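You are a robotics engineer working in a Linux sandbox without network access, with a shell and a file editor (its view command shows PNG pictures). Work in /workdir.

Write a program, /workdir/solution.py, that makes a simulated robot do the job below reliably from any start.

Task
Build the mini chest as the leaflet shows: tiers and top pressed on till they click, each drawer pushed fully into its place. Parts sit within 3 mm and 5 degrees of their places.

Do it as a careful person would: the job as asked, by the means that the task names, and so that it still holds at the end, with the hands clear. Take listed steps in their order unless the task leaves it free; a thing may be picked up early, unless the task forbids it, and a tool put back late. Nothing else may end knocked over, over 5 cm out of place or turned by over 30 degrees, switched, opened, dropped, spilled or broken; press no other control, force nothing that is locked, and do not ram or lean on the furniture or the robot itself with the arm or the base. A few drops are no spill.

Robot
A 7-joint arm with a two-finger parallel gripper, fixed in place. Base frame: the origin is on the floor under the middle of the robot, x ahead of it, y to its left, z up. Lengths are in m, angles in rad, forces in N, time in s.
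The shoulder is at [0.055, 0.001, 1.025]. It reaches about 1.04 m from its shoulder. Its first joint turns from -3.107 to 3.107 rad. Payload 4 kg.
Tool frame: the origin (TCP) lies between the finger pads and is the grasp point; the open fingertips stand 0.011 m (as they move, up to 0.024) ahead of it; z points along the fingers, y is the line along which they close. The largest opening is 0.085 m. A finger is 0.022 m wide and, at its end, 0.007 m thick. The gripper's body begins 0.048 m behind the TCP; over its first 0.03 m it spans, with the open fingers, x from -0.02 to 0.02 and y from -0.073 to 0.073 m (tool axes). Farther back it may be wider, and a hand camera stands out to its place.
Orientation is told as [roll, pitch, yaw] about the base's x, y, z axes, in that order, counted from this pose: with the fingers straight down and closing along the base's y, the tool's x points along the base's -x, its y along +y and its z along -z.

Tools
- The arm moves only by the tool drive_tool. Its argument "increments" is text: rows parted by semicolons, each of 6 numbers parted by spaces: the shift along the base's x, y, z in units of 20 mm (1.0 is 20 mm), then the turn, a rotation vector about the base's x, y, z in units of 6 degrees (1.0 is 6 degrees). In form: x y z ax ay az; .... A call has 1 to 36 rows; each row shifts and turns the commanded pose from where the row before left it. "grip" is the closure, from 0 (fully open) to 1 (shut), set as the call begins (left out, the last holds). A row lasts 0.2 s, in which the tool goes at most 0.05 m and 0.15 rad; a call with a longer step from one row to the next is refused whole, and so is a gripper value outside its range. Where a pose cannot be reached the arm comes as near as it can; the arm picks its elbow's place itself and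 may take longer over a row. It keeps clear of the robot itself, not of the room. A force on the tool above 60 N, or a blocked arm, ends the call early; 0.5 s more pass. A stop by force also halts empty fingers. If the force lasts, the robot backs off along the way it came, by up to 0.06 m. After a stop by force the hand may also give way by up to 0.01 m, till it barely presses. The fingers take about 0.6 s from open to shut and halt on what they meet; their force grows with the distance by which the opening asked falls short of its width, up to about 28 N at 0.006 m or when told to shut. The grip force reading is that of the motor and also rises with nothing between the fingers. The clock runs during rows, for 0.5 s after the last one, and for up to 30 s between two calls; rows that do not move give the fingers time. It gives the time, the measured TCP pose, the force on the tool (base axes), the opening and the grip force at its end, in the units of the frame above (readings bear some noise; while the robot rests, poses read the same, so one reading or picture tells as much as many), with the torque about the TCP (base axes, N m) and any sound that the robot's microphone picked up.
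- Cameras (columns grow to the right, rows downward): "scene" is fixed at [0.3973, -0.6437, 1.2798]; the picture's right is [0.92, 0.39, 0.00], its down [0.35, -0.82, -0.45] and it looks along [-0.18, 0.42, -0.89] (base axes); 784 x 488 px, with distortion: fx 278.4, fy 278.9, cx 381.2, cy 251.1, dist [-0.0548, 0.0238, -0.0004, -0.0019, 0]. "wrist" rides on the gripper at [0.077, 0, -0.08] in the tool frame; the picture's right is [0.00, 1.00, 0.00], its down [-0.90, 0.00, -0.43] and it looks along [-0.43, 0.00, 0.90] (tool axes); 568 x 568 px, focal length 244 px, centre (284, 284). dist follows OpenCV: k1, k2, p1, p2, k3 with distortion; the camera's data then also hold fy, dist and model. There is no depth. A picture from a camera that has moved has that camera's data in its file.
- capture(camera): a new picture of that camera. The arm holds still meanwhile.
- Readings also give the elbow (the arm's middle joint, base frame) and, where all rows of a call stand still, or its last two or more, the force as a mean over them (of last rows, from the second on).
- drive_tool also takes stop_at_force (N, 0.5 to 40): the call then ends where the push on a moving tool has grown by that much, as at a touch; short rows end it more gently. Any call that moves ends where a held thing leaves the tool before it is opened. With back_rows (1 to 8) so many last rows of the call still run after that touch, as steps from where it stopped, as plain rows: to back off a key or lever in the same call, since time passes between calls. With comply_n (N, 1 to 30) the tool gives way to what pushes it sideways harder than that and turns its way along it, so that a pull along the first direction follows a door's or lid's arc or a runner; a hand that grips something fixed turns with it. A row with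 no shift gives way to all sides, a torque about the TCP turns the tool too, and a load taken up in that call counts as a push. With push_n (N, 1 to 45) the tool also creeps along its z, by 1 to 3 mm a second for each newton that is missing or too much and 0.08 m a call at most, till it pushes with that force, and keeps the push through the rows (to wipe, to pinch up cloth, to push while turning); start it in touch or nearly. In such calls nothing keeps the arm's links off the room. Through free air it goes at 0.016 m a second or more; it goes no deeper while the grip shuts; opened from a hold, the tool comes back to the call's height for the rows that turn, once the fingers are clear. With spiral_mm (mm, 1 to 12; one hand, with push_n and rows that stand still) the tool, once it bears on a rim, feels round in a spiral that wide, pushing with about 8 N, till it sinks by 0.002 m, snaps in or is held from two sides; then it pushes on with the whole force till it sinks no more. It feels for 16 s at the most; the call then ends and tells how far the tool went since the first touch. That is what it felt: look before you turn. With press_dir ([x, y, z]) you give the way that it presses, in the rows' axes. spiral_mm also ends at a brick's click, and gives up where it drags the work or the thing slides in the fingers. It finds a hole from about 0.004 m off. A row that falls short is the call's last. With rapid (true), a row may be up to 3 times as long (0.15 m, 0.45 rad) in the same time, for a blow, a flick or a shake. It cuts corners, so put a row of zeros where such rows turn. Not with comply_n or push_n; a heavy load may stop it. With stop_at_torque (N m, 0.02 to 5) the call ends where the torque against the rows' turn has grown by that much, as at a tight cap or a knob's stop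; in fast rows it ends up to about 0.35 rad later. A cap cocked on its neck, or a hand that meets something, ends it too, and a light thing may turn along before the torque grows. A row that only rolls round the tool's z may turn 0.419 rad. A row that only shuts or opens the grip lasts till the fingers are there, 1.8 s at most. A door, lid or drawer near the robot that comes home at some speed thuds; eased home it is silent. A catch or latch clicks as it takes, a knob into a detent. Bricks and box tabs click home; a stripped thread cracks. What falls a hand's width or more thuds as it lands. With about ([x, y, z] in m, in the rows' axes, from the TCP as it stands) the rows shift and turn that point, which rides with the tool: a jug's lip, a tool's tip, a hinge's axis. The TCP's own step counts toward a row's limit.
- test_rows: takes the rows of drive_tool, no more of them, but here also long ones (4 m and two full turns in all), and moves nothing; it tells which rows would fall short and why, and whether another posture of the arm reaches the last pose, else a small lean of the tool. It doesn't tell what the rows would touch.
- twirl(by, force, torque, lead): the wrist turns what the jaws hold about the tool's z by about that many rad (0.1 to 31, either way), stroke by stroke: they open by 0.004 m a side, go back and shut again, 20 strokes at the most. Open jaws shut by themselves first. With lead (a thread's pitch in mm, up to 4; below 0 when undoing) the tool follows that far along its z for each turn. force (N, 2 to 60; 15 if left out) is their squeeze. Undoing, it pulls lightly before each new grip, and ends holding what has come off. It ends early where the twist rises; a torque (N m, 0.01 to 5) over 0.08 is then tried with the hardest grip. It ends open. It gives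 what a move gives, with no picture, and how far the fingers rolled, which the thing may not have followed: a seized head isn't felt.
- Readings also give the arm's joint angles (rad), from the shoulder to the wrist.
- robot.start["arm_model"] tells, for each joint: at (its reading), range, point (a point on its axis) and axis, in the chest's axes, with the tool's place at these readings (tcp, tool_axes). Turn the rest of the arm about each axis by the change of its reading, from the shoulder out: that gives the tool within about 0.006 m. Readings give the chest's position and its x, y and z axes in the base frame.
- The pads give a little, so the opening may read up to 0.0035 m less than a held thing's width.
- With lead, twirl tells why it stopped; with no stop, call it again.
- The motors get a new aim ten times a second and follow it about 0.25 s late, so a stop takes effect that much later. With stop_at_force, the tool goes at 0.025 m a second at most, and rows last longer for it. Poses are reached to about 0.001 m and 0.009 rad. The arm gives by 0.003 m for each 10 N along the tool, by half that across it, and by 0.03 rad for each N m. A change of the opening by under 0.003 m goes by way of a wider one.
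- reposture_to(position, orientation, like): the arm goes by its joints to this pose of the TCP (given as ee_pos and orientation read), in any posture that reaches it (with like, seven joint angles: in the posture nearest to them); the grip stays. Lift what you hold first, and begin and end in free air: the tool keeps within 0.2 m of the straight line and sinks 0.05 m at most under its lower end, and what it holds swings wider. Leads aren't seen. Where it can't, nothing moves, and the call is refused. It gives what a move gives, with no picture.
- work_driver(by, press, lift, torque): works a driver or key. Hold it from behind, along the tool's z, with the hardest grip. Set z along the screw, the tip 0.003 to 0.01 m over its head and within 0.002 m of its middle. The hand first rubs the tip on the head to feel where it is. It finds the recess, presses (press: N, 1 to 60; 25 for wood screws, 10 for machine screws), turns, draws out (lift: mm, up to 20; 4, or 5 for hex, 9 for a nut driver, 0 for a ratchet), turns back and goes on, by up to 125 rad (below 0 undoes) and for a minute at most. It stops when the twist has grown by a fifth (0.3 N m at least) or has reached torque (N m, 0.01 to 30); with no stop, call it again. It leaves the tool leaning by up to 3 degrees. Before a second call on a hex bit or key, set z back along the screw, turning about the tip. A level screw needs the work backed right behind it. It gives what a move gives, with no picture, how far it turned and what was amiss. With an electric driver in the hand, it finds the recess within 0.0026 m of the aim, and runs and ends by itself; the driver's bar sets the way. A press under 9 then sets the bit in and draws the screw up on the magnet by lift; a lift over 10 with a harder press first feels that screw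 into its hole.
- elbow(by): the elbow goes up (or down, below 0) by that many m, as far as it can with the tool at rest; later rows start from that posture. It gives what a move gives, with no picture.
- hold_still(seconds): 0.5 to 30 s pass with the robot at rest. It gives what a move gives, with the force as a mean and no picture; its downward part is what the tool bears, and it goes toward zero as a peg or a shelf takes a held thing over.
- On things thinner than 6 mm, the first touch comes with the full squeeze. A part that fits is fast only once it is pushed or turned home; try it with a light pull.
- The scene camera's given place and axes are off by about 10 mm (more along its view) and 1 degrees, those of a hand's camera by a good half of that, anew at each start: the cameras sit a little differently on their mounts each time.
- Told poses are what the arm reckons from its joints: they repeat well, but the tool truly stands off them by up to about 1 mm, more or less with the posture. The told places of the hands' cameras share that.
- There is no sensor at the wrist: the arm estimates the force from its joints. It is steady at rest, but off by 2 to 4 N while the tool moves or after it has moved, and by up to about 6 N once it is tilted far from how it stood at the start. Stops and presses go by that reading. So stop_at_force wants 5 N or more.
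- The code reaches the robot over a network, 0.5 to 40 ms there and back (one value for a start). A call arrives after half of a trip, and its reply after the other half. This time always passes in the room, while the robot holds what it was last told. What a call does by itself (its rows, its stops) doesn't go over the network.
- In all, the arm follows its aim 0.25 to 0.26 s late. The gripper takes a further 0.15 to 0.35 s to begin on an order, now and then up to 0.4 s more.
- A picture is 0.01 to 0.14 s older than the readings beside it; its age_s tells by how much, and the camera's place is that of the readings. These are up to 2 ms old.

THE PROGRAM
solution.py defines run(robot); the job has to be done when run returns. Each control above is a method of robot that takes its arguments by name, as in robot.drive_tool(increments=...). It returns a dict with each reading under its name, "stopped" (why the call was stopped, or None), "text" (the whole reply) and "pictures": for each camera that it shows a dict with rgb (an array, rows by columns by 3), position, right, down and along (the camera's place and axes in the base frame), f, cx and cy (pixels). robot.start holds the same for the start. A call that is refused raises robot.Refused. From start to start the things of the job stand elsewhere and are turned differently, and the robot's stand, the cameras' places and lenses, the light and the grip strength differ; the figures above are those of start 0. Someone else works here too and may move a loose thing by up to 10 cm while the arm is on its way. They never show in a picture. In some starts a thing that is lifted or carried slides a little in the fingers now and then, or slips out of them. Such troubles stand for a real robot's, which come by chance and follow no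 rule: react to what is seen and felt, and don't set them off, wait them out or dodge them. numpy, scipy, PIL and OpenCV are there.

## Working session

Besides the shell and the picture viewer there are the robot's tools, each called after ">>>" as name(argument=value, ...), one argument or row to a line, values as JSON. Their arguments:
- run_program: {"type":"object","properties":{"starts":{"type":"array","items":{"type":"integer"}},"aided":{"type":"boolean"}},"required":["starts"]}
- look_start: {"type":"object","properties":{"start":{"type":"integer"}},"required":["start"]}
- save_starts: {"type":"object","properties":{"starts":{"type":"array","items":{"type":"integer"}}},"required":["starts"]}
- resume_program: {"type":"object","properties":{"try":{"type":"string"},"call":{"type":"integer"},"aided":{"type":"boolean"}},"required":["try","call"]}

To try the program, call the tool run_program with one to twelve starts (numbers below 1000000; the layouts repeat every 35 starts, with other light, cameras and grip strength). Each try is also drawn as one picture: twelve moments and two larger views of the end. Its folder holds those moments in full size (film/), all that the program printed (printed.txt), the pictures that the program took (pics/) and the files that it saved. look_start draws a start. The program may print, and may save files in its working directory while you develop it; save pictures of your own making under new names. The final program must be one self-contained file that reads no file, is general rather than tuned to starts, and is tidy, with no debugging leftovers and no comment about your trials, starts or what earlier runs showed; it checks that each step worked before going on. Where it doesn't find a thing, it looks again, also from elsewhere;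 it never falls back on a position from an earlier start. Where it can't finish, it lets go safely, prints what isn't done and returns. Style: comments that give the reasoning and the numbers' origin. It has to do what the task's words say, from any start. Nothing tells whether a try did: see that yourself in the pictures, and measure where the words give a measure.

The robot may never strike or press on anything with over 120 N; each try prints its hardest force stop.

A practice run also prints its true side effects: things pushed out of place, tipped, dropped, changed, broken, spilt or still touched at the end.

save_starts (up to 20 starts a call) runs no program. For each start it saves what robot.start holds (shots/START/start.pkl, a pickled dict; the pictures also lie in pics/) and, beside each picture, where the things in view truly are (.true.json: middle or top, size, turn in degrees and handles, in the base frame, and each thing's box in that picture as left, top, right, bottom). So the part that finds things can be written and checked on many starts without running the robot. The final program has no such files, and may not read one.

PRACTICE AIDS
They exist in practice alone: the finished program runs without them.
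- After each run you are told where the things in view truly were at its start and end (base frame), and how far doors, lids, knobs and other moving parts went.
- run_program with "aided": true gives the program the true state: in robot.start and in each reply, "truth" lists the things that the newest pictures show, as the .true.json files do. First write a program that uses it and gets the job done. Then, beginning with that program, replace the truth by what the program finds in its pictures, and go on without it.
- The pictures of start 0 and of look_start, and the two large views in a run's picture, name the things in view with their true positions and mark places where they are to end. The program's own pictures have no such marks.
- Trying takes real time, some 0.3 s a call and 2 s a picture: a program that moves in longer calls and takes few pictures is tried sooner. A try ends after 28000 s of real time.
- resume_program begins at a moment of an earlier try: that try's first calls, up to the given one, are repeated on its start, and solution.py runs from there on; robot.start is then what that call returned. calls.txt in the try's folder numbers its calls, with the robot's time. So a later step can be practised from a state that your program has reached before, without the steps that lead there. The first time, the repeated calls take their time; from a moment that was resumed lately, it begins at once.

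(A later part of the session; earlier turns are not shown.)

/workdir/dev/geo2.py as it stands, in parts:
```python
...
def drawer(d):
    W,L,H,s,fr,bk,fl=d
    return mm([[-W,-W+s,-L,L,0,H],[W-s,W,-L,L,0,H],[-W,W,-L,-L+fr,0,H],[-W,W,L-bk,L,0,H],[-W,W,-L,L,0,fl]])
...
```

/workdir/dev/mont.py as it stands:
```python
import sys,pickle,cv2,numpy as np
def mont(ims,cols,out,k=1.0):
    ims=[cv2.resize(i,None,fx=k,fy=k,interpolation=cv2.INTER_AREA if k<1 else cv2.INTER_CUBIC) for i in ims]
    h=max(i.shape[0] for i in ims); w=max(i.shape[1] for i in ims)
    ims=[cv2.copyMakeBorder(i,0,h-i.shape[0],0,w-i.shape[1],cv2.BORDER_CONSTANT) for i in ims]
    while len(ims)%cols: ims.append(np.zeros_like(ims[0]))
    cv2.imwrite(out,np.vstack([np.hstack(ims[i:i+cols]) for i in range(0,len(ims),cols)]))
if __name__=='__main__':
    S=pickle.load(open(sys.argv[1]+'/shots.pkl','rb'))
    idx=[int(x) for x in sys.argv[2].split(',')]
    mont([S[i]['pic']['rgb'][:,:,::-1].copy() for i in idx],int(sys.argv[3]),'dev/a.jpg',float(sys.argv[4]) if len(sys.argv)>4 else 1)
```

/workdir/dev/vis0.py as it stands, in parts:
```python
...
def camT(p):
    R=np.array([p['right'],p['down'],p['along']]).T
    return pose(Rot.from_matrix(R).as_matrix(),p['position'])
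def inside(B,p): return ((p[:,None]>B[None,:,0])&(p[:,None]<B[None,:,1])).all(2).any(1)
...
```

```bash
cd /workdir; mkdir -p src; cat > src/a_head.py <<'E'
"""Builds the mini chest: three tiers and the top on the plinth, then six drawers.

Every part is found by its colour and measured by fitting a model of its edges to
pictures of the hand camera, which is first calibrated on the plinth. A part is
measured again in the fingers just before it goes into its place, so neither a
crooked grip nor a slide on the way matters. Grips and paths are chosen by testing
a model of the hand against everything that has been seen.

Poses are 4 x 4 matrices. A part's frame has its origin in the middle of its
underside, x to the right as seen from its front, y to its back and z up.
"""

import itertools
from collections import namedtuple

import cv2
import numpy as np
from scipy.optimize import least_squares
from scipy.spatial.transform import Rotation

MM = 0.001
DEG = np.pi / 180

# The leaflet, from the bottom up: each tier with its left and its right drawer.
LEAFLET = (("purple", "yellow", "white"),
           ("teal", "orange", "yellow"),
           ("pink", "white", "orange"))


class Trouble(Exception):
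    """A step did not go as it should; the message says what was seen or felt."""


# ---------------------------------------------------------------------------
# Poses
# ---------------------------------------------------------------------------

def pose(rotation=np.eye(3), origin=(0, 0, 0)):
    T = np.eye(4)
    T[:3, :3], T[:3, 3] = rotation, origin
    return T


def shift(x=0.0, y=0.0, z=0.0):
    return pose(origin=(x, y, z))


def turn(axes, angles):
    return pose(Rotation.from_euler(axes, angles).as_matrix())


def inverse(T):
    return pose(T[:3, :3].T, -T[:3, :3].T @ T[:3, 3])


def apply(T, points):
    return points @ T[:3, :3].T + T[:3, 3]


def nudge(six):
    """The pose for a shift and a rotation vector."""
    return pose(Rotation.from_rotvec(six[3:]).as_matrix(), six[:3])


def offset(A, B):
    """Shift and rotation vector that lead from A to B, in A's axes."""
    D = inverse(A) @ B
    return np.r_[D[:3, 3], Rotation.from_matrix(D[:3, :3]).as_rotvec()]


def raised(T, height):
    return shift(z=height) @ T


def wrap(angle):
    return (angle + np.pi) % (2 * np.pi) - np.pi


def spread(x, y, z, roll, pitch, yaw):
    """How far a pose may be off, given in mm and degrees."""
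    return np.r_[np.array([x, y, z]) * MM, np.array([roll, pitch, yaw]) * DEG]


FINGERS_DOWN = pose(np.diag([-1.0, 1.0, -1.0]))


def pointing(heading, lean=0.0):
    """Fingers down but leaning towards `heading`; the camera rides on the other side."""
    return turn("ZY", (heading, -lean)) @ FINGERS_DOWN


# ---------------------------------------------------------------------------
# The parts. Sizes are in mm, as measured in close pictures from several sides.
# ---------------------------------------------------------------------------

# A colour is a line in the plane (log R/G, log B/G): from washed out by glare to
# deep in shade. The plane is white-balanced so that the board lies at BOARD_TINT.
TINTS = {"board": ((-0.11, 0.14), (-0.25, 0.32)), "wood": ((0.14, -0.24), (0.25, -0.42)),
         "white": ((-0.02, 0.03), (0.05, -0.10)), "yellow": ((0.11, -0.58), (0.26, -1.80)),
         "orange": ((0.38, -0.27), (0.85, -1.50)), "purple": ((0.13, 0.33), (0.36, 0.80)),
         "teal": ((-0.45, -0.03), (-1.60, -0.10)), "pink": ((0.30, 0.06), (0.85, 0.22))}
COLOURS = list(TINTS)
BOARD_TINT = np.array([-0.17, 0.22])

PLINTH_HEIGHT, TIER_HEIGHT, PEG_HEIGHT = 14 * MM, 40 * MM, 6 * MM
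HALF_DEPTH = 45 * MM       # from the middle of the chest to its face
BAY_X = 30.25 * MM         # middle of a bay, which is 55.5 mm wide for a drawer of 54
BAY_FLOOR = 3 * MM         # a bay is 32 mm high for a drawer of 30
DRAWER_HALF = 42.5 * MM    # half a drawer's length without its knob
DRAWER_HOME = -1.5 * MM    # y of a drawer that touches the back wall
KNOB = np.array([0, -53.5, 18]) * MM  # middle of the knob's face


def boxes(*rows):
    """Rows of (x0, x1, y0, y1, z0, z1) in mm, as an array [box, low or high, axis]."""
    return np.array(rows, float).reshape(-1, 3, 2).transpose(0, 2, 1) * MM


def corners(box):
    return np.array(list(itertools.product(*box.T)))


def box_edges(solid, step=4 * MM):
    """Points on the outer edges of a union of boxes, and the edges' directions."""
    points, along = [], []
    for box, axis in itertools.product(solid, range(3)):
        length = box[1, axis] - box[0, axis]
        count = max(1, int(length / step))
        run = np.outer((np.arange(count) + 0.5) / count * length, np.eye(3)[axis])
        for corner in corners(box):
            if corner[axis] == box[0, axis]:
                points.append(corner + run)
                along += [axis] * count
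    points, along = np.concatenate(points), np.array(along)
    # On an outer edge just one of the four quarters around it is filled.
    first, second = np.eye(3)[(along + 1) % 3], np.eye(3)[(along + 2) % 3]
    filled = 0
    for a, b in itertools.product((-1e-4, 1e-4), repeat=2):
        probe = (points + a * first + b * second)[:, None]
        filled += ((probe > solid[:, 0]) & (probe < solid[:, 1])).all(2).any(1)
    keep = np.nonzero(filled == 1)[0]
    keep = keep[np.unique(np.round(points[keep] / 2e-3), axis=0, return_index=True)[1]]
    return points[keep], np.eye(3)[along[keep]]


class Shape:
    """Coloured boxes, and points on the edges that pictures show of them."""

    def __init__(self, solid, tints, points, along):
        self.solid, self.tints, self.points, self.along = solid, tints, points, along
        self.bounds = np.array([solid[:, 0].min(0), solid[:, 1].max(0)])

    @classmethod
    def of(cls, colour, walls, extras=(), rings=()):
        """`extras` only hide things; `rings` are round edges (y, z, radius) about y."""
        points, along = box_edges(boxes(*walls))
        angles = np.arange(0, 360, 15) * DEG
        cos, sin = np.cos(angles), np.sin(angles)
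        for y, z, radius in rings:
            ring = np.c_[radius * cos, np.full_like(cos, y), z + radius * sin] * MM
            points, along = np.r_[points, ring], np.r_[along, np.c_[-sin, 0 * cos, cos]]
        solid = boxes(*walls, *extras)
        return cls(solid, np.full(len(solid), COLOURS.index(colour)), points, along)

    def joined(self, other, origin=np.zeros(3)):
        return Shape(np.r_[self.solid, other.solid + origin], np.r_[self.tints, other.tints],
                     np.r_[self.points, other.points + origin], np.r_[self.along, other.along])


def pegs(z):
    return [(x - 2.5, x + 2.5, y - 2.5, y + 2.5, z, z + 6) for x in (-63, 63) for y in (-34, 34)]


def frame(height, floor):
    """What a tier and the top share: two sides, the divider, the back and the floor."""
    return [(-68, -58, -45, 45, 0, height), (58, 68, -45, 45, 0, height),
            (-2.5, 2.5, -45, 45, 0, height), (-68, 68, 41, 45, 0, height),
            (-68, 68, -45, 45, 0, floor)]


def shape_of(kind, colour):
    if kind == "tier":
        return Shape.of(colour, frame(40, 3) + [(-68, 68, -45, -37, 35, 40)], pegs(40))
    if kind == "top":
        return Shape.of(colour, frame(18, 4) + [(-68, 68, -45, -41, 0, 18)])
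    walls = [(-27, -24, -42.5, 42.5, 0, 30), (24, 27, -42.5, 42.5, 0, 30),
             (-27, 27, -42.5, -39.5, 0, 30), (-27, 27, 39.5, 42.5, 0, 30),
             (-27, 27, -42.5, 42.5, 0, 3)]
    knob = [(-a, a, -53.4, -48.5, 18 - b, 18 + b) for a, b in ((6, 2), (4.5, 4.5), (2, 6))]
    return Shape.of(colour, walls, knob + [(-3, 3, -48.5, -42.5, 15, 21)],
                    rings=((-52.7, 18, 6.4), (-48.5, 18, 6.4)))


PLINTH = Shape.of("white", [(-68, 68, -45, 45, 0, 14)], pegs(14))
# Four wooden rails hold the plinth on the board, with half a millimetre of play.
JIG = Shape.of("wood", [(-54, 54, -52, -45.5, 0, 9), (-54, 54, 45.5, 52, 0, 9),
                        (-75, -68.5, -30, 30, 0, 9), (68.5, 75, -30, 30, 0, 9)])


class Part:
    """A part of the kit. `pose` is where it was last seen, `sure` whether that still holds."""

    def __init__(self, kind, colour):
        self.kind, self.colour = kind, colour
        self.shape = shape_of(kind, colour)
        self.pose, self.sure = None, False
        self.sharpness = 0.0  # how good the sighting was that gave the pose

    def __str__(self):
        return f"{self.colour} {self.kind}"


# ---------------------------------------------------------------------------
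# The hand, in tool axes, from the robot's data and side views of it
# ---------------------------------------------------------------------------

MAX_GAP = 85 * MM


def tip_ahead(gap):
    """The fingertips swing on links of 57 mm: 24 mm ahead of the TCP shut, 11 mm open."""
    return 24 * MM - 57 * MM * (1 - np.sqrt(1 - ((gap / 2 - 5 * MM) / (57 * MM)) ** 2))


def finger_boxes(gap):
    """Tip, pad, knuckle and links of the finger on the +y side."""
    h, t = gap / 2 / MM, tip_ahead(gap) / MM
    return boxes((-11, 11, h, h + 8, t - 8, t), (-11, 11, h, h + 13, t - 37, t - 8),
                 (-20, 20, h, h + 29, t - 52, t - 37), (-20, 20, h - 8, max(50, h + 31), -50, t - 52))


HAND_BODY = boxes((-20, 20, -73, 73, -100, -48),    # the gripper's flat body
                  (-38, 38, -25, 25, -260, -98),    # its round base and the wrist,
                  (-25, 25, -38, 38, -260, -98),    # as two crossed boxes
                  (35, 100, -18, 18, -118, -78),    # the camera on its stalk
                  (30, 72, -47, 47, -170, -134),    # the wrist's sensor bar
                  (-58, -30, -22, 22, -120, -80))   # the box opposite the camera


def skin(solid, step):
    """Points all over the faces of some boxes."""
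    points = []
    for low, high in solid:
        axes = [np.linspace(a, b, int(np.ceil((b - a) / step)) + 1) for a, b in zip(low, high)]
        grid = np.stack(np.meshgrid(*axes), -1).reshape(-1, 3)
        points.append(grid[((grid == low) | (grid == high)).any(1)])
    return np.concatenate(points)


BODY_SKIN = skin(HAND_BODY, 13 * MM)


def hand_skin(gap):
    finger = skin(finger_boxes(gap), 8 * MM)
    return np.r_[finger, finger * (1, -1, 1), BODY_SKIN]


E
cat > src/b_vision.py <<'E'
# ---------------------------------------------------------------------------
# Seeing
# ---------------------------------------------------------------------------

def camera_pose(picture):
    axes = np.array([picture["right"], picture["down"], picture["along"]]).T
    return pose(Rotation.from_matrix(axes).as_matrix(), picture["position"])


def colour_shares(rgb):
    """For each pixel, how surely it has each of COLOURS."""
    logs = np.log(cv2.GaussianBlur(rgb.astype(np.float32), (0, 0), 0.9) + 4)
    tint = logs[..., [0, 2]] - logs[..., [1]]
    # The cameras' casts put the board near (-0.10, 0.17); home in on it from there.
    board = np.array([-0.10, 0.17])
    sample = tint[::3, ::3][logs[::3, ::3, 2] > np.log(55)]
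    for radius in (0.10, 0.07, 0.05):
        near = sample[np.linalg.norm(sample - board, axis=1) < radius]
        if len(near) > 300:
            board = np.median(near, 0)
    tint += (BOARD_TINT - board).astype(np.float32)
    shares = []
    for start, end in np.array(list(TINTS.values()), np.float32):
        line = end - start
        part = np.clip((tint - start) @ line / (line @ line), 0, 1)
        miss = tint - start - part[..., None] * line
        # Tints scatter by about 0.06, the deeper ones more: little light is left in a channel.
        width = 0.06 + 0.06 * part * np.linalg.norm(line)
        shares.append(np.exp(-0.5 * (miss[..., 0] ** 2 + miss[..., 1] ** 2) / width ** 2))
    shares = np.stack(shares, -1)
    return shares / (shares.sum(-1, keepdims=True) + 0.03)


class View:
    """A picture with its camera's pose; for the hand camera, also what the hand hides."""

    def __init__(self, picture, camera, tool=None, gap=None):
        self.picture, self.tool, self.gap = picture, tool, gap
        self.image = cv2.GaussianBlur(picture["rgb"].astype(np.float32), (0, 0), 0.6)
        self.shares = colour_shares(picture["rgb"])
        self.focus = np.array([picture["f"], picture.get("fy", picture["f"])])
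        # The given centre counts from the picture's corner, not from the first pixel's middle.
        self.centre = np.array([picture["cx"], picture["cy"]]) - 0.5
        self.place(camera)

    def place(self, camera):
        self.camera = camera
        self.covered = np.zeros(self.image.shape[:2], np.uint8)
        if self.tool is None:
            return
        finger = finger_boxes(self.gap)
        links = np.r_[corners(finger[2]), corners(boxes((-20, 20, 4, 70, -76, -62))[0])]
        pieces = [corners(finger[0]), corners(finger[1]), links]
        pieces += [piece * (1, -1, 1) for piece in pieces]
        pieces.append(corners(boxes((-19, 19, -36, 36, -80, -55))[0]))
        for piece in pieces:
            hull = cv2.convexHull(self.pixels(apply(self.tool, piece)).round().astype(np.int32))
            cv2.fillConvexPoly(self.covered, hull, 1)
        self.covered = cv2.dilate(self.covered, np.ones((7, 7)))

    def pixels(self, points):
        """Lens distortion is left out: only the scene camera has it, and that only aims the hand."""
        local = apply(inverse(self.camera), points)
        return local[:, :2] / np.maximum(local[:, 2:], 5 * MM) * self.focus + self.centre

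    def shows(self, pixels):
        rows, columns = self.covered.shape
        inside = ((pixels > 3) & (pixels < (columns - 4, rows - 4))).all(1)
        u, v = pixels[inside].round().astype(int).T
        inside[inside] = self.covered[v, u] == 0
        return inside

    def share(self, pixels, tints):
        rows, columns = self.covered.shape
        u = np.clip(pixels[..., 0].round().astype(int), 0, columns - 1)
        v = np.clip(pixels[..., 1].round().astype(int), 0, rows - 1)
        return self.shares[v, u, tints]

    def plan(self, colour, grid, height):
        """The colour's share at the points of a level grid (x, y) at this height."""
        flat = grid.reshape(-1, 2)
        pixels = self.pixels(np.c_[flat, np.full(len(flat), height)])
        return (self.share(pixels, COLOURS.index(colour)) * self.shows(pixels)).reshape(grid.shape[:2])


def cast(solid, eye, rays):
    """Where each ray first meets a box: in ray lengths (or inf), the box, the face's axis."""
    rays = np.where(np.abs(rays) < 1e-9, 1e-9, rays)[:, None]
    low, high = (solid[:, 0] - eye) / rays, (solid[:, 1] - eye) / rays
    near = np.minimum(low, high)
    enter, leave = near.max(2), np.maximum(low, high).min(2)
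    enter[(enter >= leave) | (leave < 0)] = np.inf
    rows, box = np.arange(len(rays)), enter.argmin(1)
    return enter[rows, box], box, near[rows, box].argmax(1)


class Edges:
    """A shape's edges as one view should show them, and the picture's edges near each.

    For every visible point of the shape, `found` holds the offsets in pixels, along
    `normals`, of the best few edges, and `merit` how well each agrees with the model.
    """

    def __init__(self, view, shape, T, others, reach):
        to_camera = inverse(view.camera) @ T
        eye = inverse(to_camera)[:3, 3]
        facing = cast(shape.solid, eye, shape.points - eye)[0] > 0.997
        points, along = shape.points[facing], shape.along[facing]
        world = apply(T, points)
        pixels = view.pixels(world)
        seen = view.shows(pixels)
        for other, place in others:
            back = inverse(place)
            there = apply(back, view.camera[:3, 3])
            seen &= cast(other.solid, there, apply(back, world) - there)[0] > 0.98
        self.visible = seen.sum() / max(len(seen), 1)
        self.points, self.pixels = points[seen], pixels[seen]
        tangents = view.pixels(apply(T, self.points + 1e-4 * along[seen])) - self.pixels
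        tangents /= np.linalg.norm(tangents, axis=1, keepdims=True) + 1e-12
        self.normals = tangents[:, ::-1] * (-1, 1)

        # How far each edge moves along its normal for a small shift or turn of the shape.
        local = apply(to_camera, self.points)
        slope = self.normals * view.focus / local[:, 2:]
        slope = np.c_[slope, -(slope * local[:, :2]).sum(1) / local[:, 2]] @ to_camera[:3, :3]
        self.jacobian = np.c_[slope, np.cross(self.points, slope)]

        self.found, self.merit = np.zeros((2, len(self.points), 4))
        if len(self.points):
            sides = [self._side(view, shape, T, eye, to_camera, step) for step in (-1.2, 1.2)]
            self._search(view, tangents, sides, reach)

    def _side(self, view, shape, T, eye, to_camera, step):
        """What the model has beside each edge: its colour (-1 for nothing), and if it faces up."""
        plane = (self.pixels + step * self.normals - view.centre) / view.focus
        rays = np.c_[plane, np.ones(len(plane))] @ to_camera[:3, :3]
        distance, box, axis = cast(shape.solid, eye, rays)
        hit = np.isfinite(distance)
        return np.where(hit, shape.tints[box], -1), hit & (np.abs(T[2, axis]) > 0.8)

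    def _search(self, view, tangents, sides, reach):
        steps = np.arange(-reach - 1, reach + 1.01, 0.5)
        line = self.pixels[:, None] + steps[:, None] * self.normals[:, None]
        profile = sum(cv2.remap(view.image, (line + k * tangents[:, None]).astype(np.float32), None,
                                cv2.INTER_CUBIC, borderMode=cv2.BORDER_REPLICATE) for k in (-1.5, 0, 1.5)) / 3
        change = profile[:, 2:] - profile[:, :-2]
        size = np.linalg.norm(change, axis=2)
        before, here, after = size[:, :-2], size[:, 1:-1], size[:, 2:]
        place = steps[2:-2] + 0.25 * (before - after) / np.minimum(before - 2 * here + after, -1e-6)
        # Grain makes steps of about 2 grey levels; from 6 on an edge is real.
        merit = here ** 2 / (here ** 2 + 6 ** 2) * ((here > before) & (here >= after))
        (tint_a, up_a), (tint_b, up_b) = sides
        own = np.maximum(tint_a, tint_b)
        for tint, step in ((tint_a, -1.5), (tint_b, 1.5)):
            beside = line[:, 2:-2] + step * self.normals[:, None]
            share = view.share(beside, np.where(tint < 0, own, tint)[:, None])
            merit *= np.where(tint[:, None] < 0, 1 - 0.5 * share, 0.25 + 0.75 * share)
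        # Light comes from above: within one colour, a rim is brighter than the wall beside it.
        expected = (up_b.astype(int) - up_a) * (tint_a == tint_b)
        merit *= np.where(change[:, 1:-1].sum(2) * expected[:, None] < 0, 0.4, 1)
        best = np.argsort(-merit, axis=1)[:, :4]
        self.merit = np.take_along_axis(merit, best, 1)
        self.found = np.where(self.merit > 0, np.take_along_axis(place, best, 1), 0)

    def nearest(self, width):
        """For each point the offset of the edge that suits it best, and that edge's weight."""
        weight = self.merit * np.exp(-0.5 * (self.found / width) ** 2)
        rows, best = np.arange(len(weight)), weight.argmax(1)
        return self.found[rows, best], weight[rows, best]


Fit = namedtuple("Fit", "pose quality visible")
GOOD_FIT = 0.42  # a true fit has a mean merit of 0.55 to 0.85, a false one under 0.35


def rough_fit(edges, start, scatter):
    """The small motion that lays most edges on edges of the picture (cross-entropy search).

    Walls are a few pixels thick, so plain descent would catch on a neighbouring edge.
    """
    rng = np.random.default_rng(0)
    keep = rng.permutation(len(edges.points))[:220]
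    jacobian, found, merit = edges.jacobian[keep], edges.found[keep], edges.merit[keep]
    bins = np.arange(-40, 40.1, 0.5)
    mean, covariance = np.zeros(6), np.diag(scatter ** 2)
    for _ in range(8):
        trials = rng.multivariate_normal(mean, covariance, 900, check_valid="ignore")
        moves = trials @ jacobian.T
        width = np.clip(0.4 * moves.std(0).mean(), 0.7, 3)
        table = (merit[..., None] * np.exp(-0.5 * ((bins - found[..., None]) / width) ** 2)).max(1)
        index = np.clip(((moves - bins[0]) * 2).round().astype(int), 0, len(bins) - 1)
        score = table[np.arange(len(keep)), index].mean(1) - 0.004 * (((start + trials) / scatter) ** 2).sum(1)
        elite = trials[np.argsort(-score)[:45]]
        mean, covariance = elite.mean(0), 1.5 * np.cov(elite.T)
    return mean


def fit(view, shape, guess, scatter, others=(), rounds=2):
    """The shape's pose near `guess`, which may be off by about `scatter` (one sigma)."""
    T = guess
    for _ in range(rounds):
        edges = Edges(view, shape, T, others, 3)
        if len(edges.points) < 20:
            return Fit(guess, 0.0, 0.0)
        reach = np.clip(2 * np.linalg.norm(edges.jacobian * scatter, axis=1).mean(), 4, 36)
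        T = T @ nudge(rough_fit(Edges(view, shape, T, others, int(reach)), offset(guess, T), scatter))
    for width in (1.5, 1.0, 0.7, 0.7):
        edges = Edges(view, shape, T, others, 3)
        if len(edges.points) < 20:
            return Fit(guess, 0.0, 0.0)
        found, weight = edges.nearest(width)
        # Neighbouring points err together, so each counts as good to a whole pixel only.
        weighted = edges.jacobian.T * weight
        T = T @ nudge(np.linalg.solve(weighted @ edges.jacobian + np.diag(scatter ** -2.0),
                                      weighted @ found - offset(guess, T) / scatter ** 2))
    return Fit(T, edges.nearest(1.0)[1].mean(), edges.visible)


def level_grid(middle, half, cell):
    steps = np.arange(-half, half, cell)
    return np.stack(np.meshgrid(steps, steps), -1) + middle[:2]


def footprints(view, shape, colour, height, most):
    """Upright poses at this height where the colour fills the shape's outline, best first."""
    cell = 3 * MM
    grid = level_grid(view.camera[:3, 3], min(0.48, 1.6 * (view.camera[2, 3] - height)), cell)
    # A point is under the part only if both it and the point above it look like the part.
    tall = shape.points[:, 2].max()
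    under = np.minimum(view.plan(colour, grid, height + 3 * MM), view.plan(colour, grid, height + tall - 3 * MM))
    under = under.astype(np.float32)
    if under.sum() * cell ** 2 < 0.001:
        return []
    half = shape.bounds[1, :2]
    around = level_grid(np.full(2, cell / 2), 32.5 * cell, cell) - cell / 2 + cell / 2
    yaws, scores = np.arange(0, 180, 10) * DEG, []
    for yaw in yaws:
        beyond = (np.abs(around @ turn("z", yaw)[:2, :2]) - half).max(2)
        inside, ring = beyond < 0, (beyond > 2 * MM) & (beyond < 10 * MM)
        scores.append(cv2.filter2D(under, -1, (inside / inside.sum() - 0.7 * ring / ring.sum()).astype(np.float32)))
    score, which = np.max(scores, 0), np.argmax(scores, 0)
    poses = []
    while len(poses) < most and score.max() > 0.25:
        at = np.unravel_index(score.argmax(), score.shape)
        poses.append(shift(*grid[at], height) @ turn("z", yaws[which[at]]))
        score[np.linalg.norm(grid - grid[at], axis=2) < 1.3 * half.min()] = 0
    return poses


HALF_TURN = turn("z", np.pi)


def fit_either_way(view, shape, guess, scatter, others):
    """An outline does not tell front from back; the knob or the open face does."""
    first = fit(view, shape, guess, scatter, others)
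    close = np.minimum(scatter, spread(2, 2, 2, 2, 2, 2))
    second = fit(view, shape, first.pose @ HALF_TURN, close, others, rounds=1)
    return first if first.quality >= second.quality else second


def calibrate(views, poses, mount, plinth):
    """The camera's mount and the plinth's pose that explain all views of it together.

    `poses` are the plinth's poses as fitted in each view alone. Also gives the median
    miss in pixels.
    """
    for width in (1.0, 1.0, 0.7):
        marks = []
        for view, seen_at in zip(views, poses):
            edges = Edges(view, PLINTH, seen_at, [(JIG, seen_at)], 3)
            found, weight = edges.nearest(width)
            marks.append((view, edges.points, edges.pixels + found[:, None] * edges.normals,
                          edges.normals, np.sqrt(weight)))

        def misses(x):
            result = []
            for view, points, pixels, normals, weight in marks:
                local = apply(inverse(view.tool @ mount @ nudge(x[:6])) @ plinth @ nudge(x[6:]), points)
                model = local[:, :2] / local[:, 2:] * view.focus + view.centre
                result.append(((model - pixels) * normals).sum(1) * weight)
            return np.concatenate(result)

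        # The board is level, which leaves the plinth its place and its heading.
        def level(x):
            return np.r_[x[:9], 0, 0, x[9]]

        result = least_squares(lambda x: misses(level(x)), np.zeros(10), loss="soft_l1", f_scale=0.3, x_scale=1e-3)
        mount, plinth = mount @ nudge(result.x[:6]), plinth @ nudge(level(result.x)[6:])
        for view in views:
            view.place(view.tool @ mount)
        poses = [plinth] * len(views)
    return mount, plinth, np.median(np.abs(result.fun))


E
sed -i 's/around = level_grid(np.full(2, cell \/ 2), 32.5 \* cell, cell) - cell \/ 2 + cell \/ 2/around = level_grid(np.full(2, cell \/ 2), 32.5 * cell, cell)/' src/b_vision.py
cat > dev/util.py <<'E'
import sys,pickle,json,time,glob,os
sys.path.insert(0,'/workdir/dev')
exec(open('/workdir/src/a_head.py').read()+open('/workdir/src/b_vision.py').read())
from mont import mont
def toolof(ee,o): return shift(*ee)@turn('xyz',o)@FINGERS_DOWN
def draw(view,items,k=2,mask=True):
    im=cv2.resize(view.picture['rgb'][:,:,::-1],None,fx=k,fy=k,interpolation=cv2.INTER_CUBIC)
    if mask:
        c,_=cv2.findContours(cv2.resize(view.covered,None,fx=k,fy=k),cv2.RETR_LIST,cv2.CHAIN_APPROX_NONE); cv2.drawContours(im,c,-1,(255,255,0),1)
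    for shape,T,label in items:
        e=Edges(view,shape,T,(),3); f,w=e.nearest(1.)
        for u,q in zip(e.pixels,w): cv2.circle(im,tuple(((u*k+(k-1)/2)*16).astype(int)),14,(0,255,0) if q>.5 else (0,255,255) if q>.2 else (0,0,255),-1,cv2.LINE_AA,4)
        u=view.pixels(T[None,:3,3])[0]*k; cv2.putText(im,label,(int(u[0])-20,int(u[1])),0,.5,(255,0,0),2)
    return im
E
cat > dev/t1.py <<'E'
exec(open('/workdir/dev/util.py').read())
S=pickle.load(open('runs/005_start1/shots.pkl','rb'))
mount=pose(np.array([[0,1,0],[-.9026,0,-.4305],[-.4305,0,.9026]]).T,(.077,0,-.08)); mount[:3,:3]=Rotation.from_matrix(mount[:3,:3]).as_matrix()
V=[]
t=time.time()
for s in S:
    T=toolof(s['ee'],s['o']); V.append(View(s['pic'],T@mount,T,s['gap']))
print('view',(time.time()-t)/len(S))
PJ=PLINTH.joined(JIG); t=time.time()
for g in footprints(V[4],PLINTH,'white',.729,5):
    f=fit(V[4],PJ,g,spread(5,5,7,1,1,4)); print(g[:3,3],f.pose[:3,3],f.quality,f.visible,time.time()-t)
    if f.quality>.45: P=f.pose
vs=[V[i] for i in(5,6,7,10)]; fs=[fit(v,PJ,P,spread(8,8,6,1.2,1.2,1.2)) for v in vs]; print([f.quality for f in fs])
P=shift(*P[:3,3])@turn('z',np.arctan2(P[1,0],P[0,0]))
m2,P,r=calibrate(vs,[f.pose for f in fs],mount,P); print(offset(mount,m2)*1000,P[:3,3],r,time.time()-t)
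x,H,f,R,E=pickle.load(open('dev/geo2.pkl','rb'))
ref=inverse(toolof(S[4]['ee'],S[4]['o']))@camera_pose(S[4]['pic'])@H; print(offset(ref,m2)*1000)
pickle.dump(m2,open('dev/m1.pkl','wb'))
for v in V: v.place(v.tool@m2)
for n,sh in(('pink',shape_of('tier','pink')),('white',shape_of('drawer','white')),('top',shape_of('top','white'))):
    for s,v in zip(S,V):
        if s['tag']==n:
            t=time.time(); g=R[n][1]@nudge(spread(3,-3,3,4,-4,4)); f=fit(v,sh,g,spread(4,4,4,6,6,5)); f2=fit(v,sh,f.pose@HALF_TURN,spread(2,2,2,2,2,2),rounds=1)
            print(n,np.round(offset(R[n][1],f.pose)/spread(1,1,1,1,1,1),2),'%.2f %.2f %.2f t %.2f'%(f.quality,f2.quality,f.visible,time.time()-t))
mont([draw(V[i],[(PJ,P,'')],1) for i in(0,2,3,4)]+[cv2.cvtColor((V[4].shares[...,2]*255).astype('u1'),8),(V[4].shares[...,[0,7,4]]*255).astype('u1')],3,'dev/a.jpg',.8)
E
python3 dev/t1.py
```

```text
view 0.05789749438946064
[ 0.45170258 -0.41064273  0.729     ] [ 0.44785645 -0.40782136  0.73064325] 0.6088090501249052 1.0 0.10679459571838379
[ 0.57770258 -0.30564273  0.729     ] [ 0.5699814  -0.30725201  0.7374448 ] 0.29902861619889193 0.9592476489028213 0.15619492530822754
[ 0.56570258 -0.53364273  0.729     ] [ 0.56813765 -0.53625855  0.72843456] 0.21208521734432423 1.0 0.20330166816711426
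[ 0.54170258 -0.59964273  0.729     ] [ 0.54321384 -0.59638069  0.73060214] 0.11695807968666869 0.8782287822878229 0.24903655052185059
[ 0.71270258 -0.54264273  0.729     ] [ 0.71701741 -0.53566085  0.73415321] 0.1984019335673561 0.714765100671141 0.2968015670776367
[np.float64(0.5132991169499798), np.float64(0.5973989416926863), np.float64(0.5654939105159739), np.float64(0.5266731211503348)]
[ 5.32650455  2.77737206  2.34734076 -3.16739749  6.68205822 -5.72019099] [ 0.45606459 -0.4061148   0.72886275] 0.19122635972202612 0.5895912647247314Traceback (most recent call last):
  File "/workdir/dev/t1.py", line 16, in <module>
    x,H,f,R,E=pickle.load(open('dev/geo2.pkl','rb'))
                          ~~~~^^^^^^^^^^^^^^^^^^^^^
FileNotFoundError: [Errno 2] No such file or directory: 'dev/geo2.pkl'
```

View /workdir/dev/a.jpg

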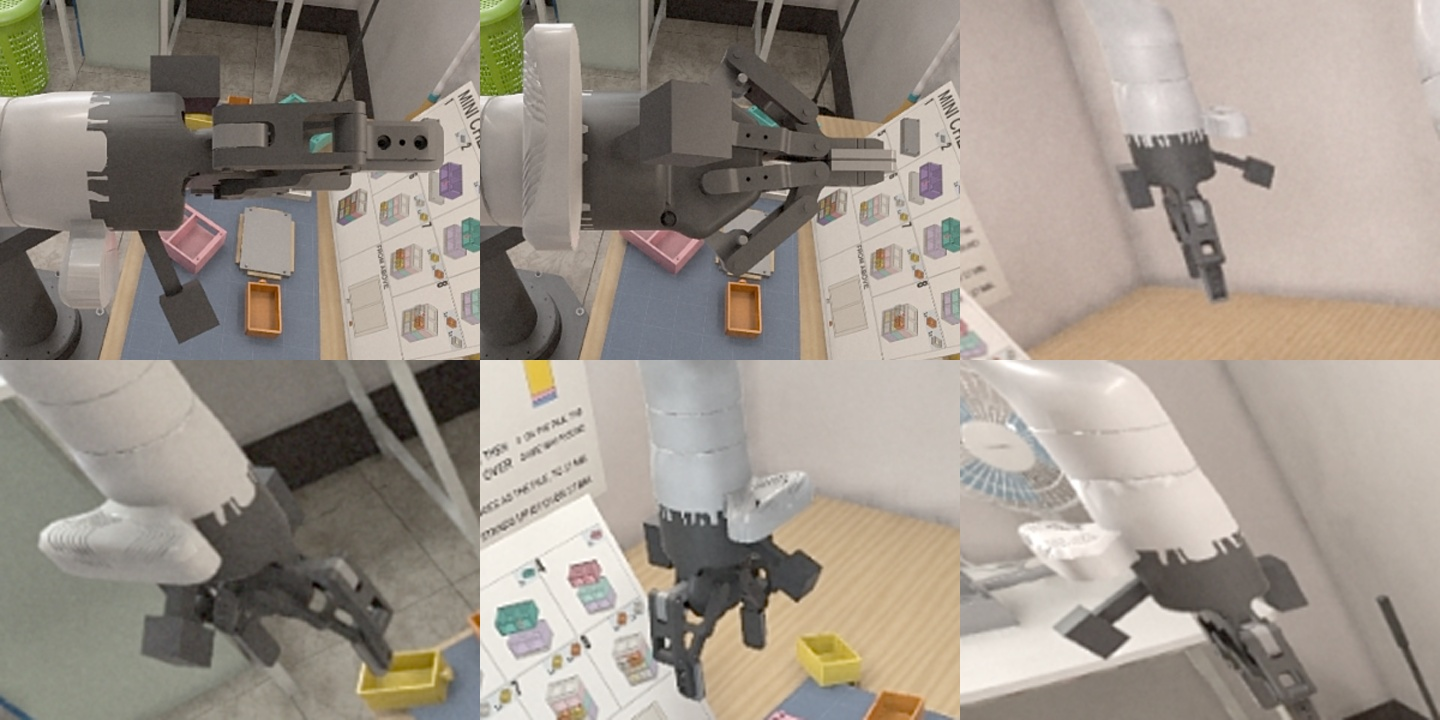

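```bash
cd /workdir; ls; ls src dev runs; cat src/a_head.py
```

```text
dev
pics
runs
shots
solution.py
src
start0
dev:
a.jpg
a.png
b.jpg
c.jpg
col.py
geo.pkl
geo.py
geo2.py
grip.py
lib0.py
mont.py
rect.py
sheet.py
sheet0.jpg
sheet1.jpg
sheet2.jpg
sheet3.jpg
sheet4.jpg
sheet5.jpg
t1.py
util.py
vis0.py

runs:
002_start1
004_start1
005_start1
006_start1
007_start1
008_start1
009_start1
010_start1

src:
a_head.py
b_vision.py
"""Builds the mini chest: three tiers and the top on the plinth, then six drawers.

Every part is found by its colour and measured by fitting a model of its edges to
pictures of the hand camera, which is first calibrated on the plinth. A part is
measured again in the fingers just before it goes into its place, so neither a
crooked grip nor a slide on the way matters. Grips and paths are chosen by testing
a model of the hand against everything that has been seen.

Poses are 4 x 4 matrices. A part's frame has its origin in the middle of its
underside, x to the right as seen from its front, y to its back and z up.
"""

import itertools
from collections import namedtuple

import cv2
import numpy as np
from scipy.optimize import least_squares
from scipy.spatial.transform import Rotation

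MM = 0.001
DEG = np.pi / 180

# The leaflet, from the bottom up: each tier with its left and its right drawer.
LEAFLET = (("purple", "yellow", "white"),
           ("teal", "orange", "yellow"),
           ("pink", "white", "orange"))


class Trouble(Exception):
    """A step did not go as it should; the message says what was seen or felt."""


# ---------------------------------------------------------------------------
# Poses
# ---------------------------------------------------------------------------

def pose(rotation=np.eye(3), origin=(0, 0, 0)):
    T = np.eye(4)
    T[:3, :3], T[:3, 3] = rotation, origin
    return T


def shift(x=0.0, y=0.0, z=0.0):
    return pose(origin=(x, y, z))


def turn(axes, angles):
    return pose(Rotation.from_euler(axes, angles).as_matrix())


def inverse(T):
    return pose(T[:3, :3].T, -T[:3, :3].T @ T[:3, 3])


def apply(T, points):
    return points @ T[:3, :3].T + T[:3, 3]


def nudge(six):
    """The pose for a shift and a rotation vector."""
    return pose(Rotation.from_rotvec(six[3:]).as_matrix(), six[:3])


def offset(A, B):
    """Shift and rotation vector that lead from A to B, in A's axes."""
    D = inverse(A) @ B
    return np.r_[D[:3, 3], Rotation.from_matrix(D[:3, :3]).as_rotvec()]


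def raised(T, height):
    return shift(z=height) @ T


def wrap(angle):
    return (angle + np.pi) % (2 * np.pi) - np.pi


def spread(x, y, z, roll, pitch, yaw):
    """How far a pose may be off, given in mm and degrees."""
    return np.r_[np.array([x, y, z]) * MM, np.array([roll, pitch, yaw]) * DEG]


FINGERS_DOWN = pose(np.diag([-1.0, 1.0, -1.0]))


def pointing(heading, lean=0.0):
    """Fingers down but leaning towards `heading`; the camera rides on the other side."""
    return turn("ZY", (heading, -lean)) @ FINGERS_DOWN


# ---------------------------------------------------------------------------
# The parts. Sizes are in mm, as measured in close pictures from several sides.
# ---------------------------------------------------------------------------

# A colour is a line in the plane (log R/G, log B/G): from washed out by glare to
# deep in shade. The plane is white-balanced so that the board lies at BOARD_TINT.
TINTS = {"board": ((-0.11, 0.14), (-0.25, 0.32)), "wood": ((0.14, -0.24), (0.25, -0.42)),
         "white": ((-0.02, 0.03), (0.05, -0.10)), "yellow": ((0.11, -0.58), (0.26, -1.80)),
         "orange": ((0.38, -0.27), (0.85, -1.50)), "purple": ((0.13, 0.33), (0.36, 0.80)),
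         "teal": ((-0.45, -0.03), (-1.60, -0.10)), "pink": ((0.30, 0.06), (0.85, 0.22))}
COLOURS = list(TINTS)
BOARD_TINT = np.array([-0.17, 0.22])

PLINTH_HEIGHT, TIER_HEIGHT, PEG_HEIGHT = 14 * MM, 40 * MM, 6 * MM
HALF_DEPTH = 45 * MM       # from the middle of the chest to its face
BAY_X = 30.25 * MM         # middle of a bay, which is 55.5 mm wide for a drawer of 54
BAY_FLOOR = 3 * MM         # a bay is 32 mm high for a drawer of 30
DRAWER_HALF = 42.5 * MM    # half a drawer's length without its knob
DRAWER_HOME = -1.5 * MM    # y of a drawer that touches the back wall
KNOB = np.array([0, -53.5, 18]) * MM  # middle of the knob's face


def boxes(*rows):
    """Rows of (x0, x1, y0, y1, z0, z1) in mm, as an array [box, low or high, axis]."""
    return np.array(rows, float).reshape(-1, 3, 2).transpose(0, 2, 1) * MM


def corners(box):
    return np.array(list(itertools.product(*box.T)))


def box_edges(solid, step=4 * MM):
    """Points on the outer edges of a union of boxes, and the edges' directions."""
    points, along = [], []
    for box, axis in itertools.product(solid, range(3)):
        length = box[1, axis] - box[0, axis]
        count = max(1, int(length / step))
        run = np.outer((np.arange(count) + 0.5) / count * length, np.eye(3)[axis])
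        for corner in corners(box):
            if corner[axis] == box[0, axis]:
                points.append(corner + run)
                along += [axis] * count
    points, along = np.concatenate(points), np.array(along)
    # On an outer edge just one of the four quarters around it is filled.
    first, second = np.eye(3)[(along + 1) % 3], np.eye(3)[(along + 2) % 3]
    filled = 0
    for a, b in itertools.product((-1e-4, 1e-4), repeat=2):
        probe = (points + a * first + b * second)[:, None]
        filled += ((probe > solid[:, 0]) & (probe < solid[:, 1])).all(2).any(1)
    keep = np.nonzero(filled == 1)[0]
    keep = keep[np.unique(np.round(points[keep] / 2e-3), axis=0, return_index=True)[1]]
    return points[keep], np.eye(3)[along[keep]]


class Shape:
    """Coloured boxes, and points on the edges that pictures show of them."""

    def __init__(self, solid, tints, points, along):
        self.solid, self.tints, self.points, self.along = solid, tints, points, along
        self.bounds = np.array([solid[:, 0].min(0), solid[:, 1].max(0)])

    @classmethod
    def of(cls, colour, walls, extras=(), rings=()):
        """`extras` only hide things; `rings` are round edges (y, z, radius) about y."""
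        points, along = box_edges(boxes(*walls))
        angles = np.arange(0, 360, 15) * DEG
        cos, sin = np.cos(angles), np.sin(angles)
        for y, z, radius in rings:
            ring = np.c_[radius * cos, np.full_like(cos, y), z + radius * sin] * MM
            points, along = np.r_[points, ring], np.r_[along, np.c_[-sin, 0 * cos, cos]]
        solid = boxes(*walls, *extras)
        return cls(solid, np.full(len(solid), COLOURS.index(colour)), points, along)

    def joined(self, other, origin=np.zeros(3)):
        return Shape(np.r_[self.solid, other.solid + origin], np.r_[self.tints, other.tints],
                     np.r_[self.points, other.points + origin], np.r_[self.along, other.along])


def pegs(z):
    return [(x - 2.5, x + 2.5, y - 2.5, y + 2.5, z, z + 6) for x in (-63, 63) for y in (-34, 34)]


def frame(height, floor):
    """What a tier and the top share: two sides, the divider, the back and the floor."""
    return [(-68, -58, -45, 45, 0, height), (58, 68, -45, 45, 0, height),
            (-2.5, 2.5, -45, 45, 0, height), (-68, 68, 41, 45, 0, height),
            (-68, 68, -45, 45, 0, floor)]


def shape_of(kind, colour):
    if kind == "tier":
        return Shape.of(colour, frame(40, 3) + [(-68, 68, -45, -37, 35, 40)], pegs(40))
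    if kind == "top":
        return Shape.of(colour, frame(18, 4) + [(-68, 68, -45, -41, 0, 18)])
    walls = [(-27, -24, -42.5, 42.5, 0, 30), (24, 27, -42.5, 42.5, 0, 30),
             (-27, 27, -42.5, -39.5, 0, 30), (-27, 27, 39.5, 42.5, 0, 30),
             (-27, 27, -42.5, 42.5, 0, 3)]
    knob = [(-a, a, -53.4, -48.5, 18 - b, 18 + b) for a, b in ((6, 2), (4.5, 4.5), (2, 6))]
    return Shape.of(colour, walls, knob + [(-3, 3, -48.5, -42.5, 15, 21)],
                    rings=((-52.7, 18, 6.4), (-48.5, 18, 6.4)))


PLINTH = Shape.of("white", [(-68, 68, -45, 45, 0, 14)], pegs(14))
# Four wooden rails hold the plinth on the board, with half a millimetre of play.
JIG = Shape.of("wood", [(-54, 54, -52, -45.5, 0, 9), (-54, 54, 45.5, 52, 0, 9),
                        (-75, -68.5, -30, 30, 0, 9), (68.5, 75, -30, 30, 0, 9)])


class Part:
    """A part of the kit. `pose` is where it was last seen, `sure` whether that still holds."""

    def __init__(self, kind, colour):
        self.kind, self.colour = kind, colour
        self.shape = shape_of(kind, colour)
        self.pose, self.sure = None, False
        self.sharpness = 0.0  # how good the sighting was that gave the pose

    def __str__(self):
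        return f"{self.colour} {self.kind}"


# ---------------------------------------------------------------------------
# The hand, in tool axes, from the robot's data and side views of it
# ---------------------------------------------------------------------------

MAX_GAP = 85 * MM


def tip_ahead(gap):
    """The fingertips swing on links of 57 mm: 24 mm ahead of the TCP shut, 11 mm open."""
    return 24 * MM - 57 * MM * (1 - np.sqrt(1 - ((gap / 2 - 5 * MM) / (57 * MM)) ** 2))


def finger_boxes(gap):
    """Tip, pad, knuckle and links of the finger on the +y side."""
    h, t = gap / 2 / MM, tip_ahead(gap) / MM
    return boxes((-11, 11, h, h + 8, t - 8, t), (-11, 11, h, h + 13, t - 37, t - 8),
                 (-20, 20, h, h + 29, t - 52, t - 37), (-20, 20, h - 8, max(50, h + 31), -50, t - 52))


HAND_BODY = boxes((-20, 20, -73, 73, -100, -48),    # the gripper's flat body
                  (-38, 38, -25, 25, -260, -98),    # its round base and the wrist,
                  (-25, 25, -38, 38, -260, -98),    # as two crossed boxes
                  (35, 100, -18, 18, -118, -78),    # the camera on its stalk
                  (30, 72, -47, 47, -170, -134),    # the wrist's sensor bar
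                  (-58, -30, -22, 22, -120, -80))   # the box opposite the camera


def skin(solid, step):
    """Points all over the faces of some boxes."""
    points = []
    for low, high in solid:
        axes = [np.linspace(a, b, int(np.ceil((b - a) / step)) + 1) for a, b in zip(low, high)]
        grid = np.stack(np.meshgrid(*axes), -1).reshape(-1, 3)
        points.append(grid[((grid == low) | (grid == high)).any(1)])
    return np.concatenate(points)


BODY_SKIN = skin(HAND_BODY, 13 * MM)


def hand_skin(gap):
    finger = skin(finger_boxes(gap), 8 * MM)
    return np.r_[finger, finger * (1, -1, 1), BODY_SKIN]
```

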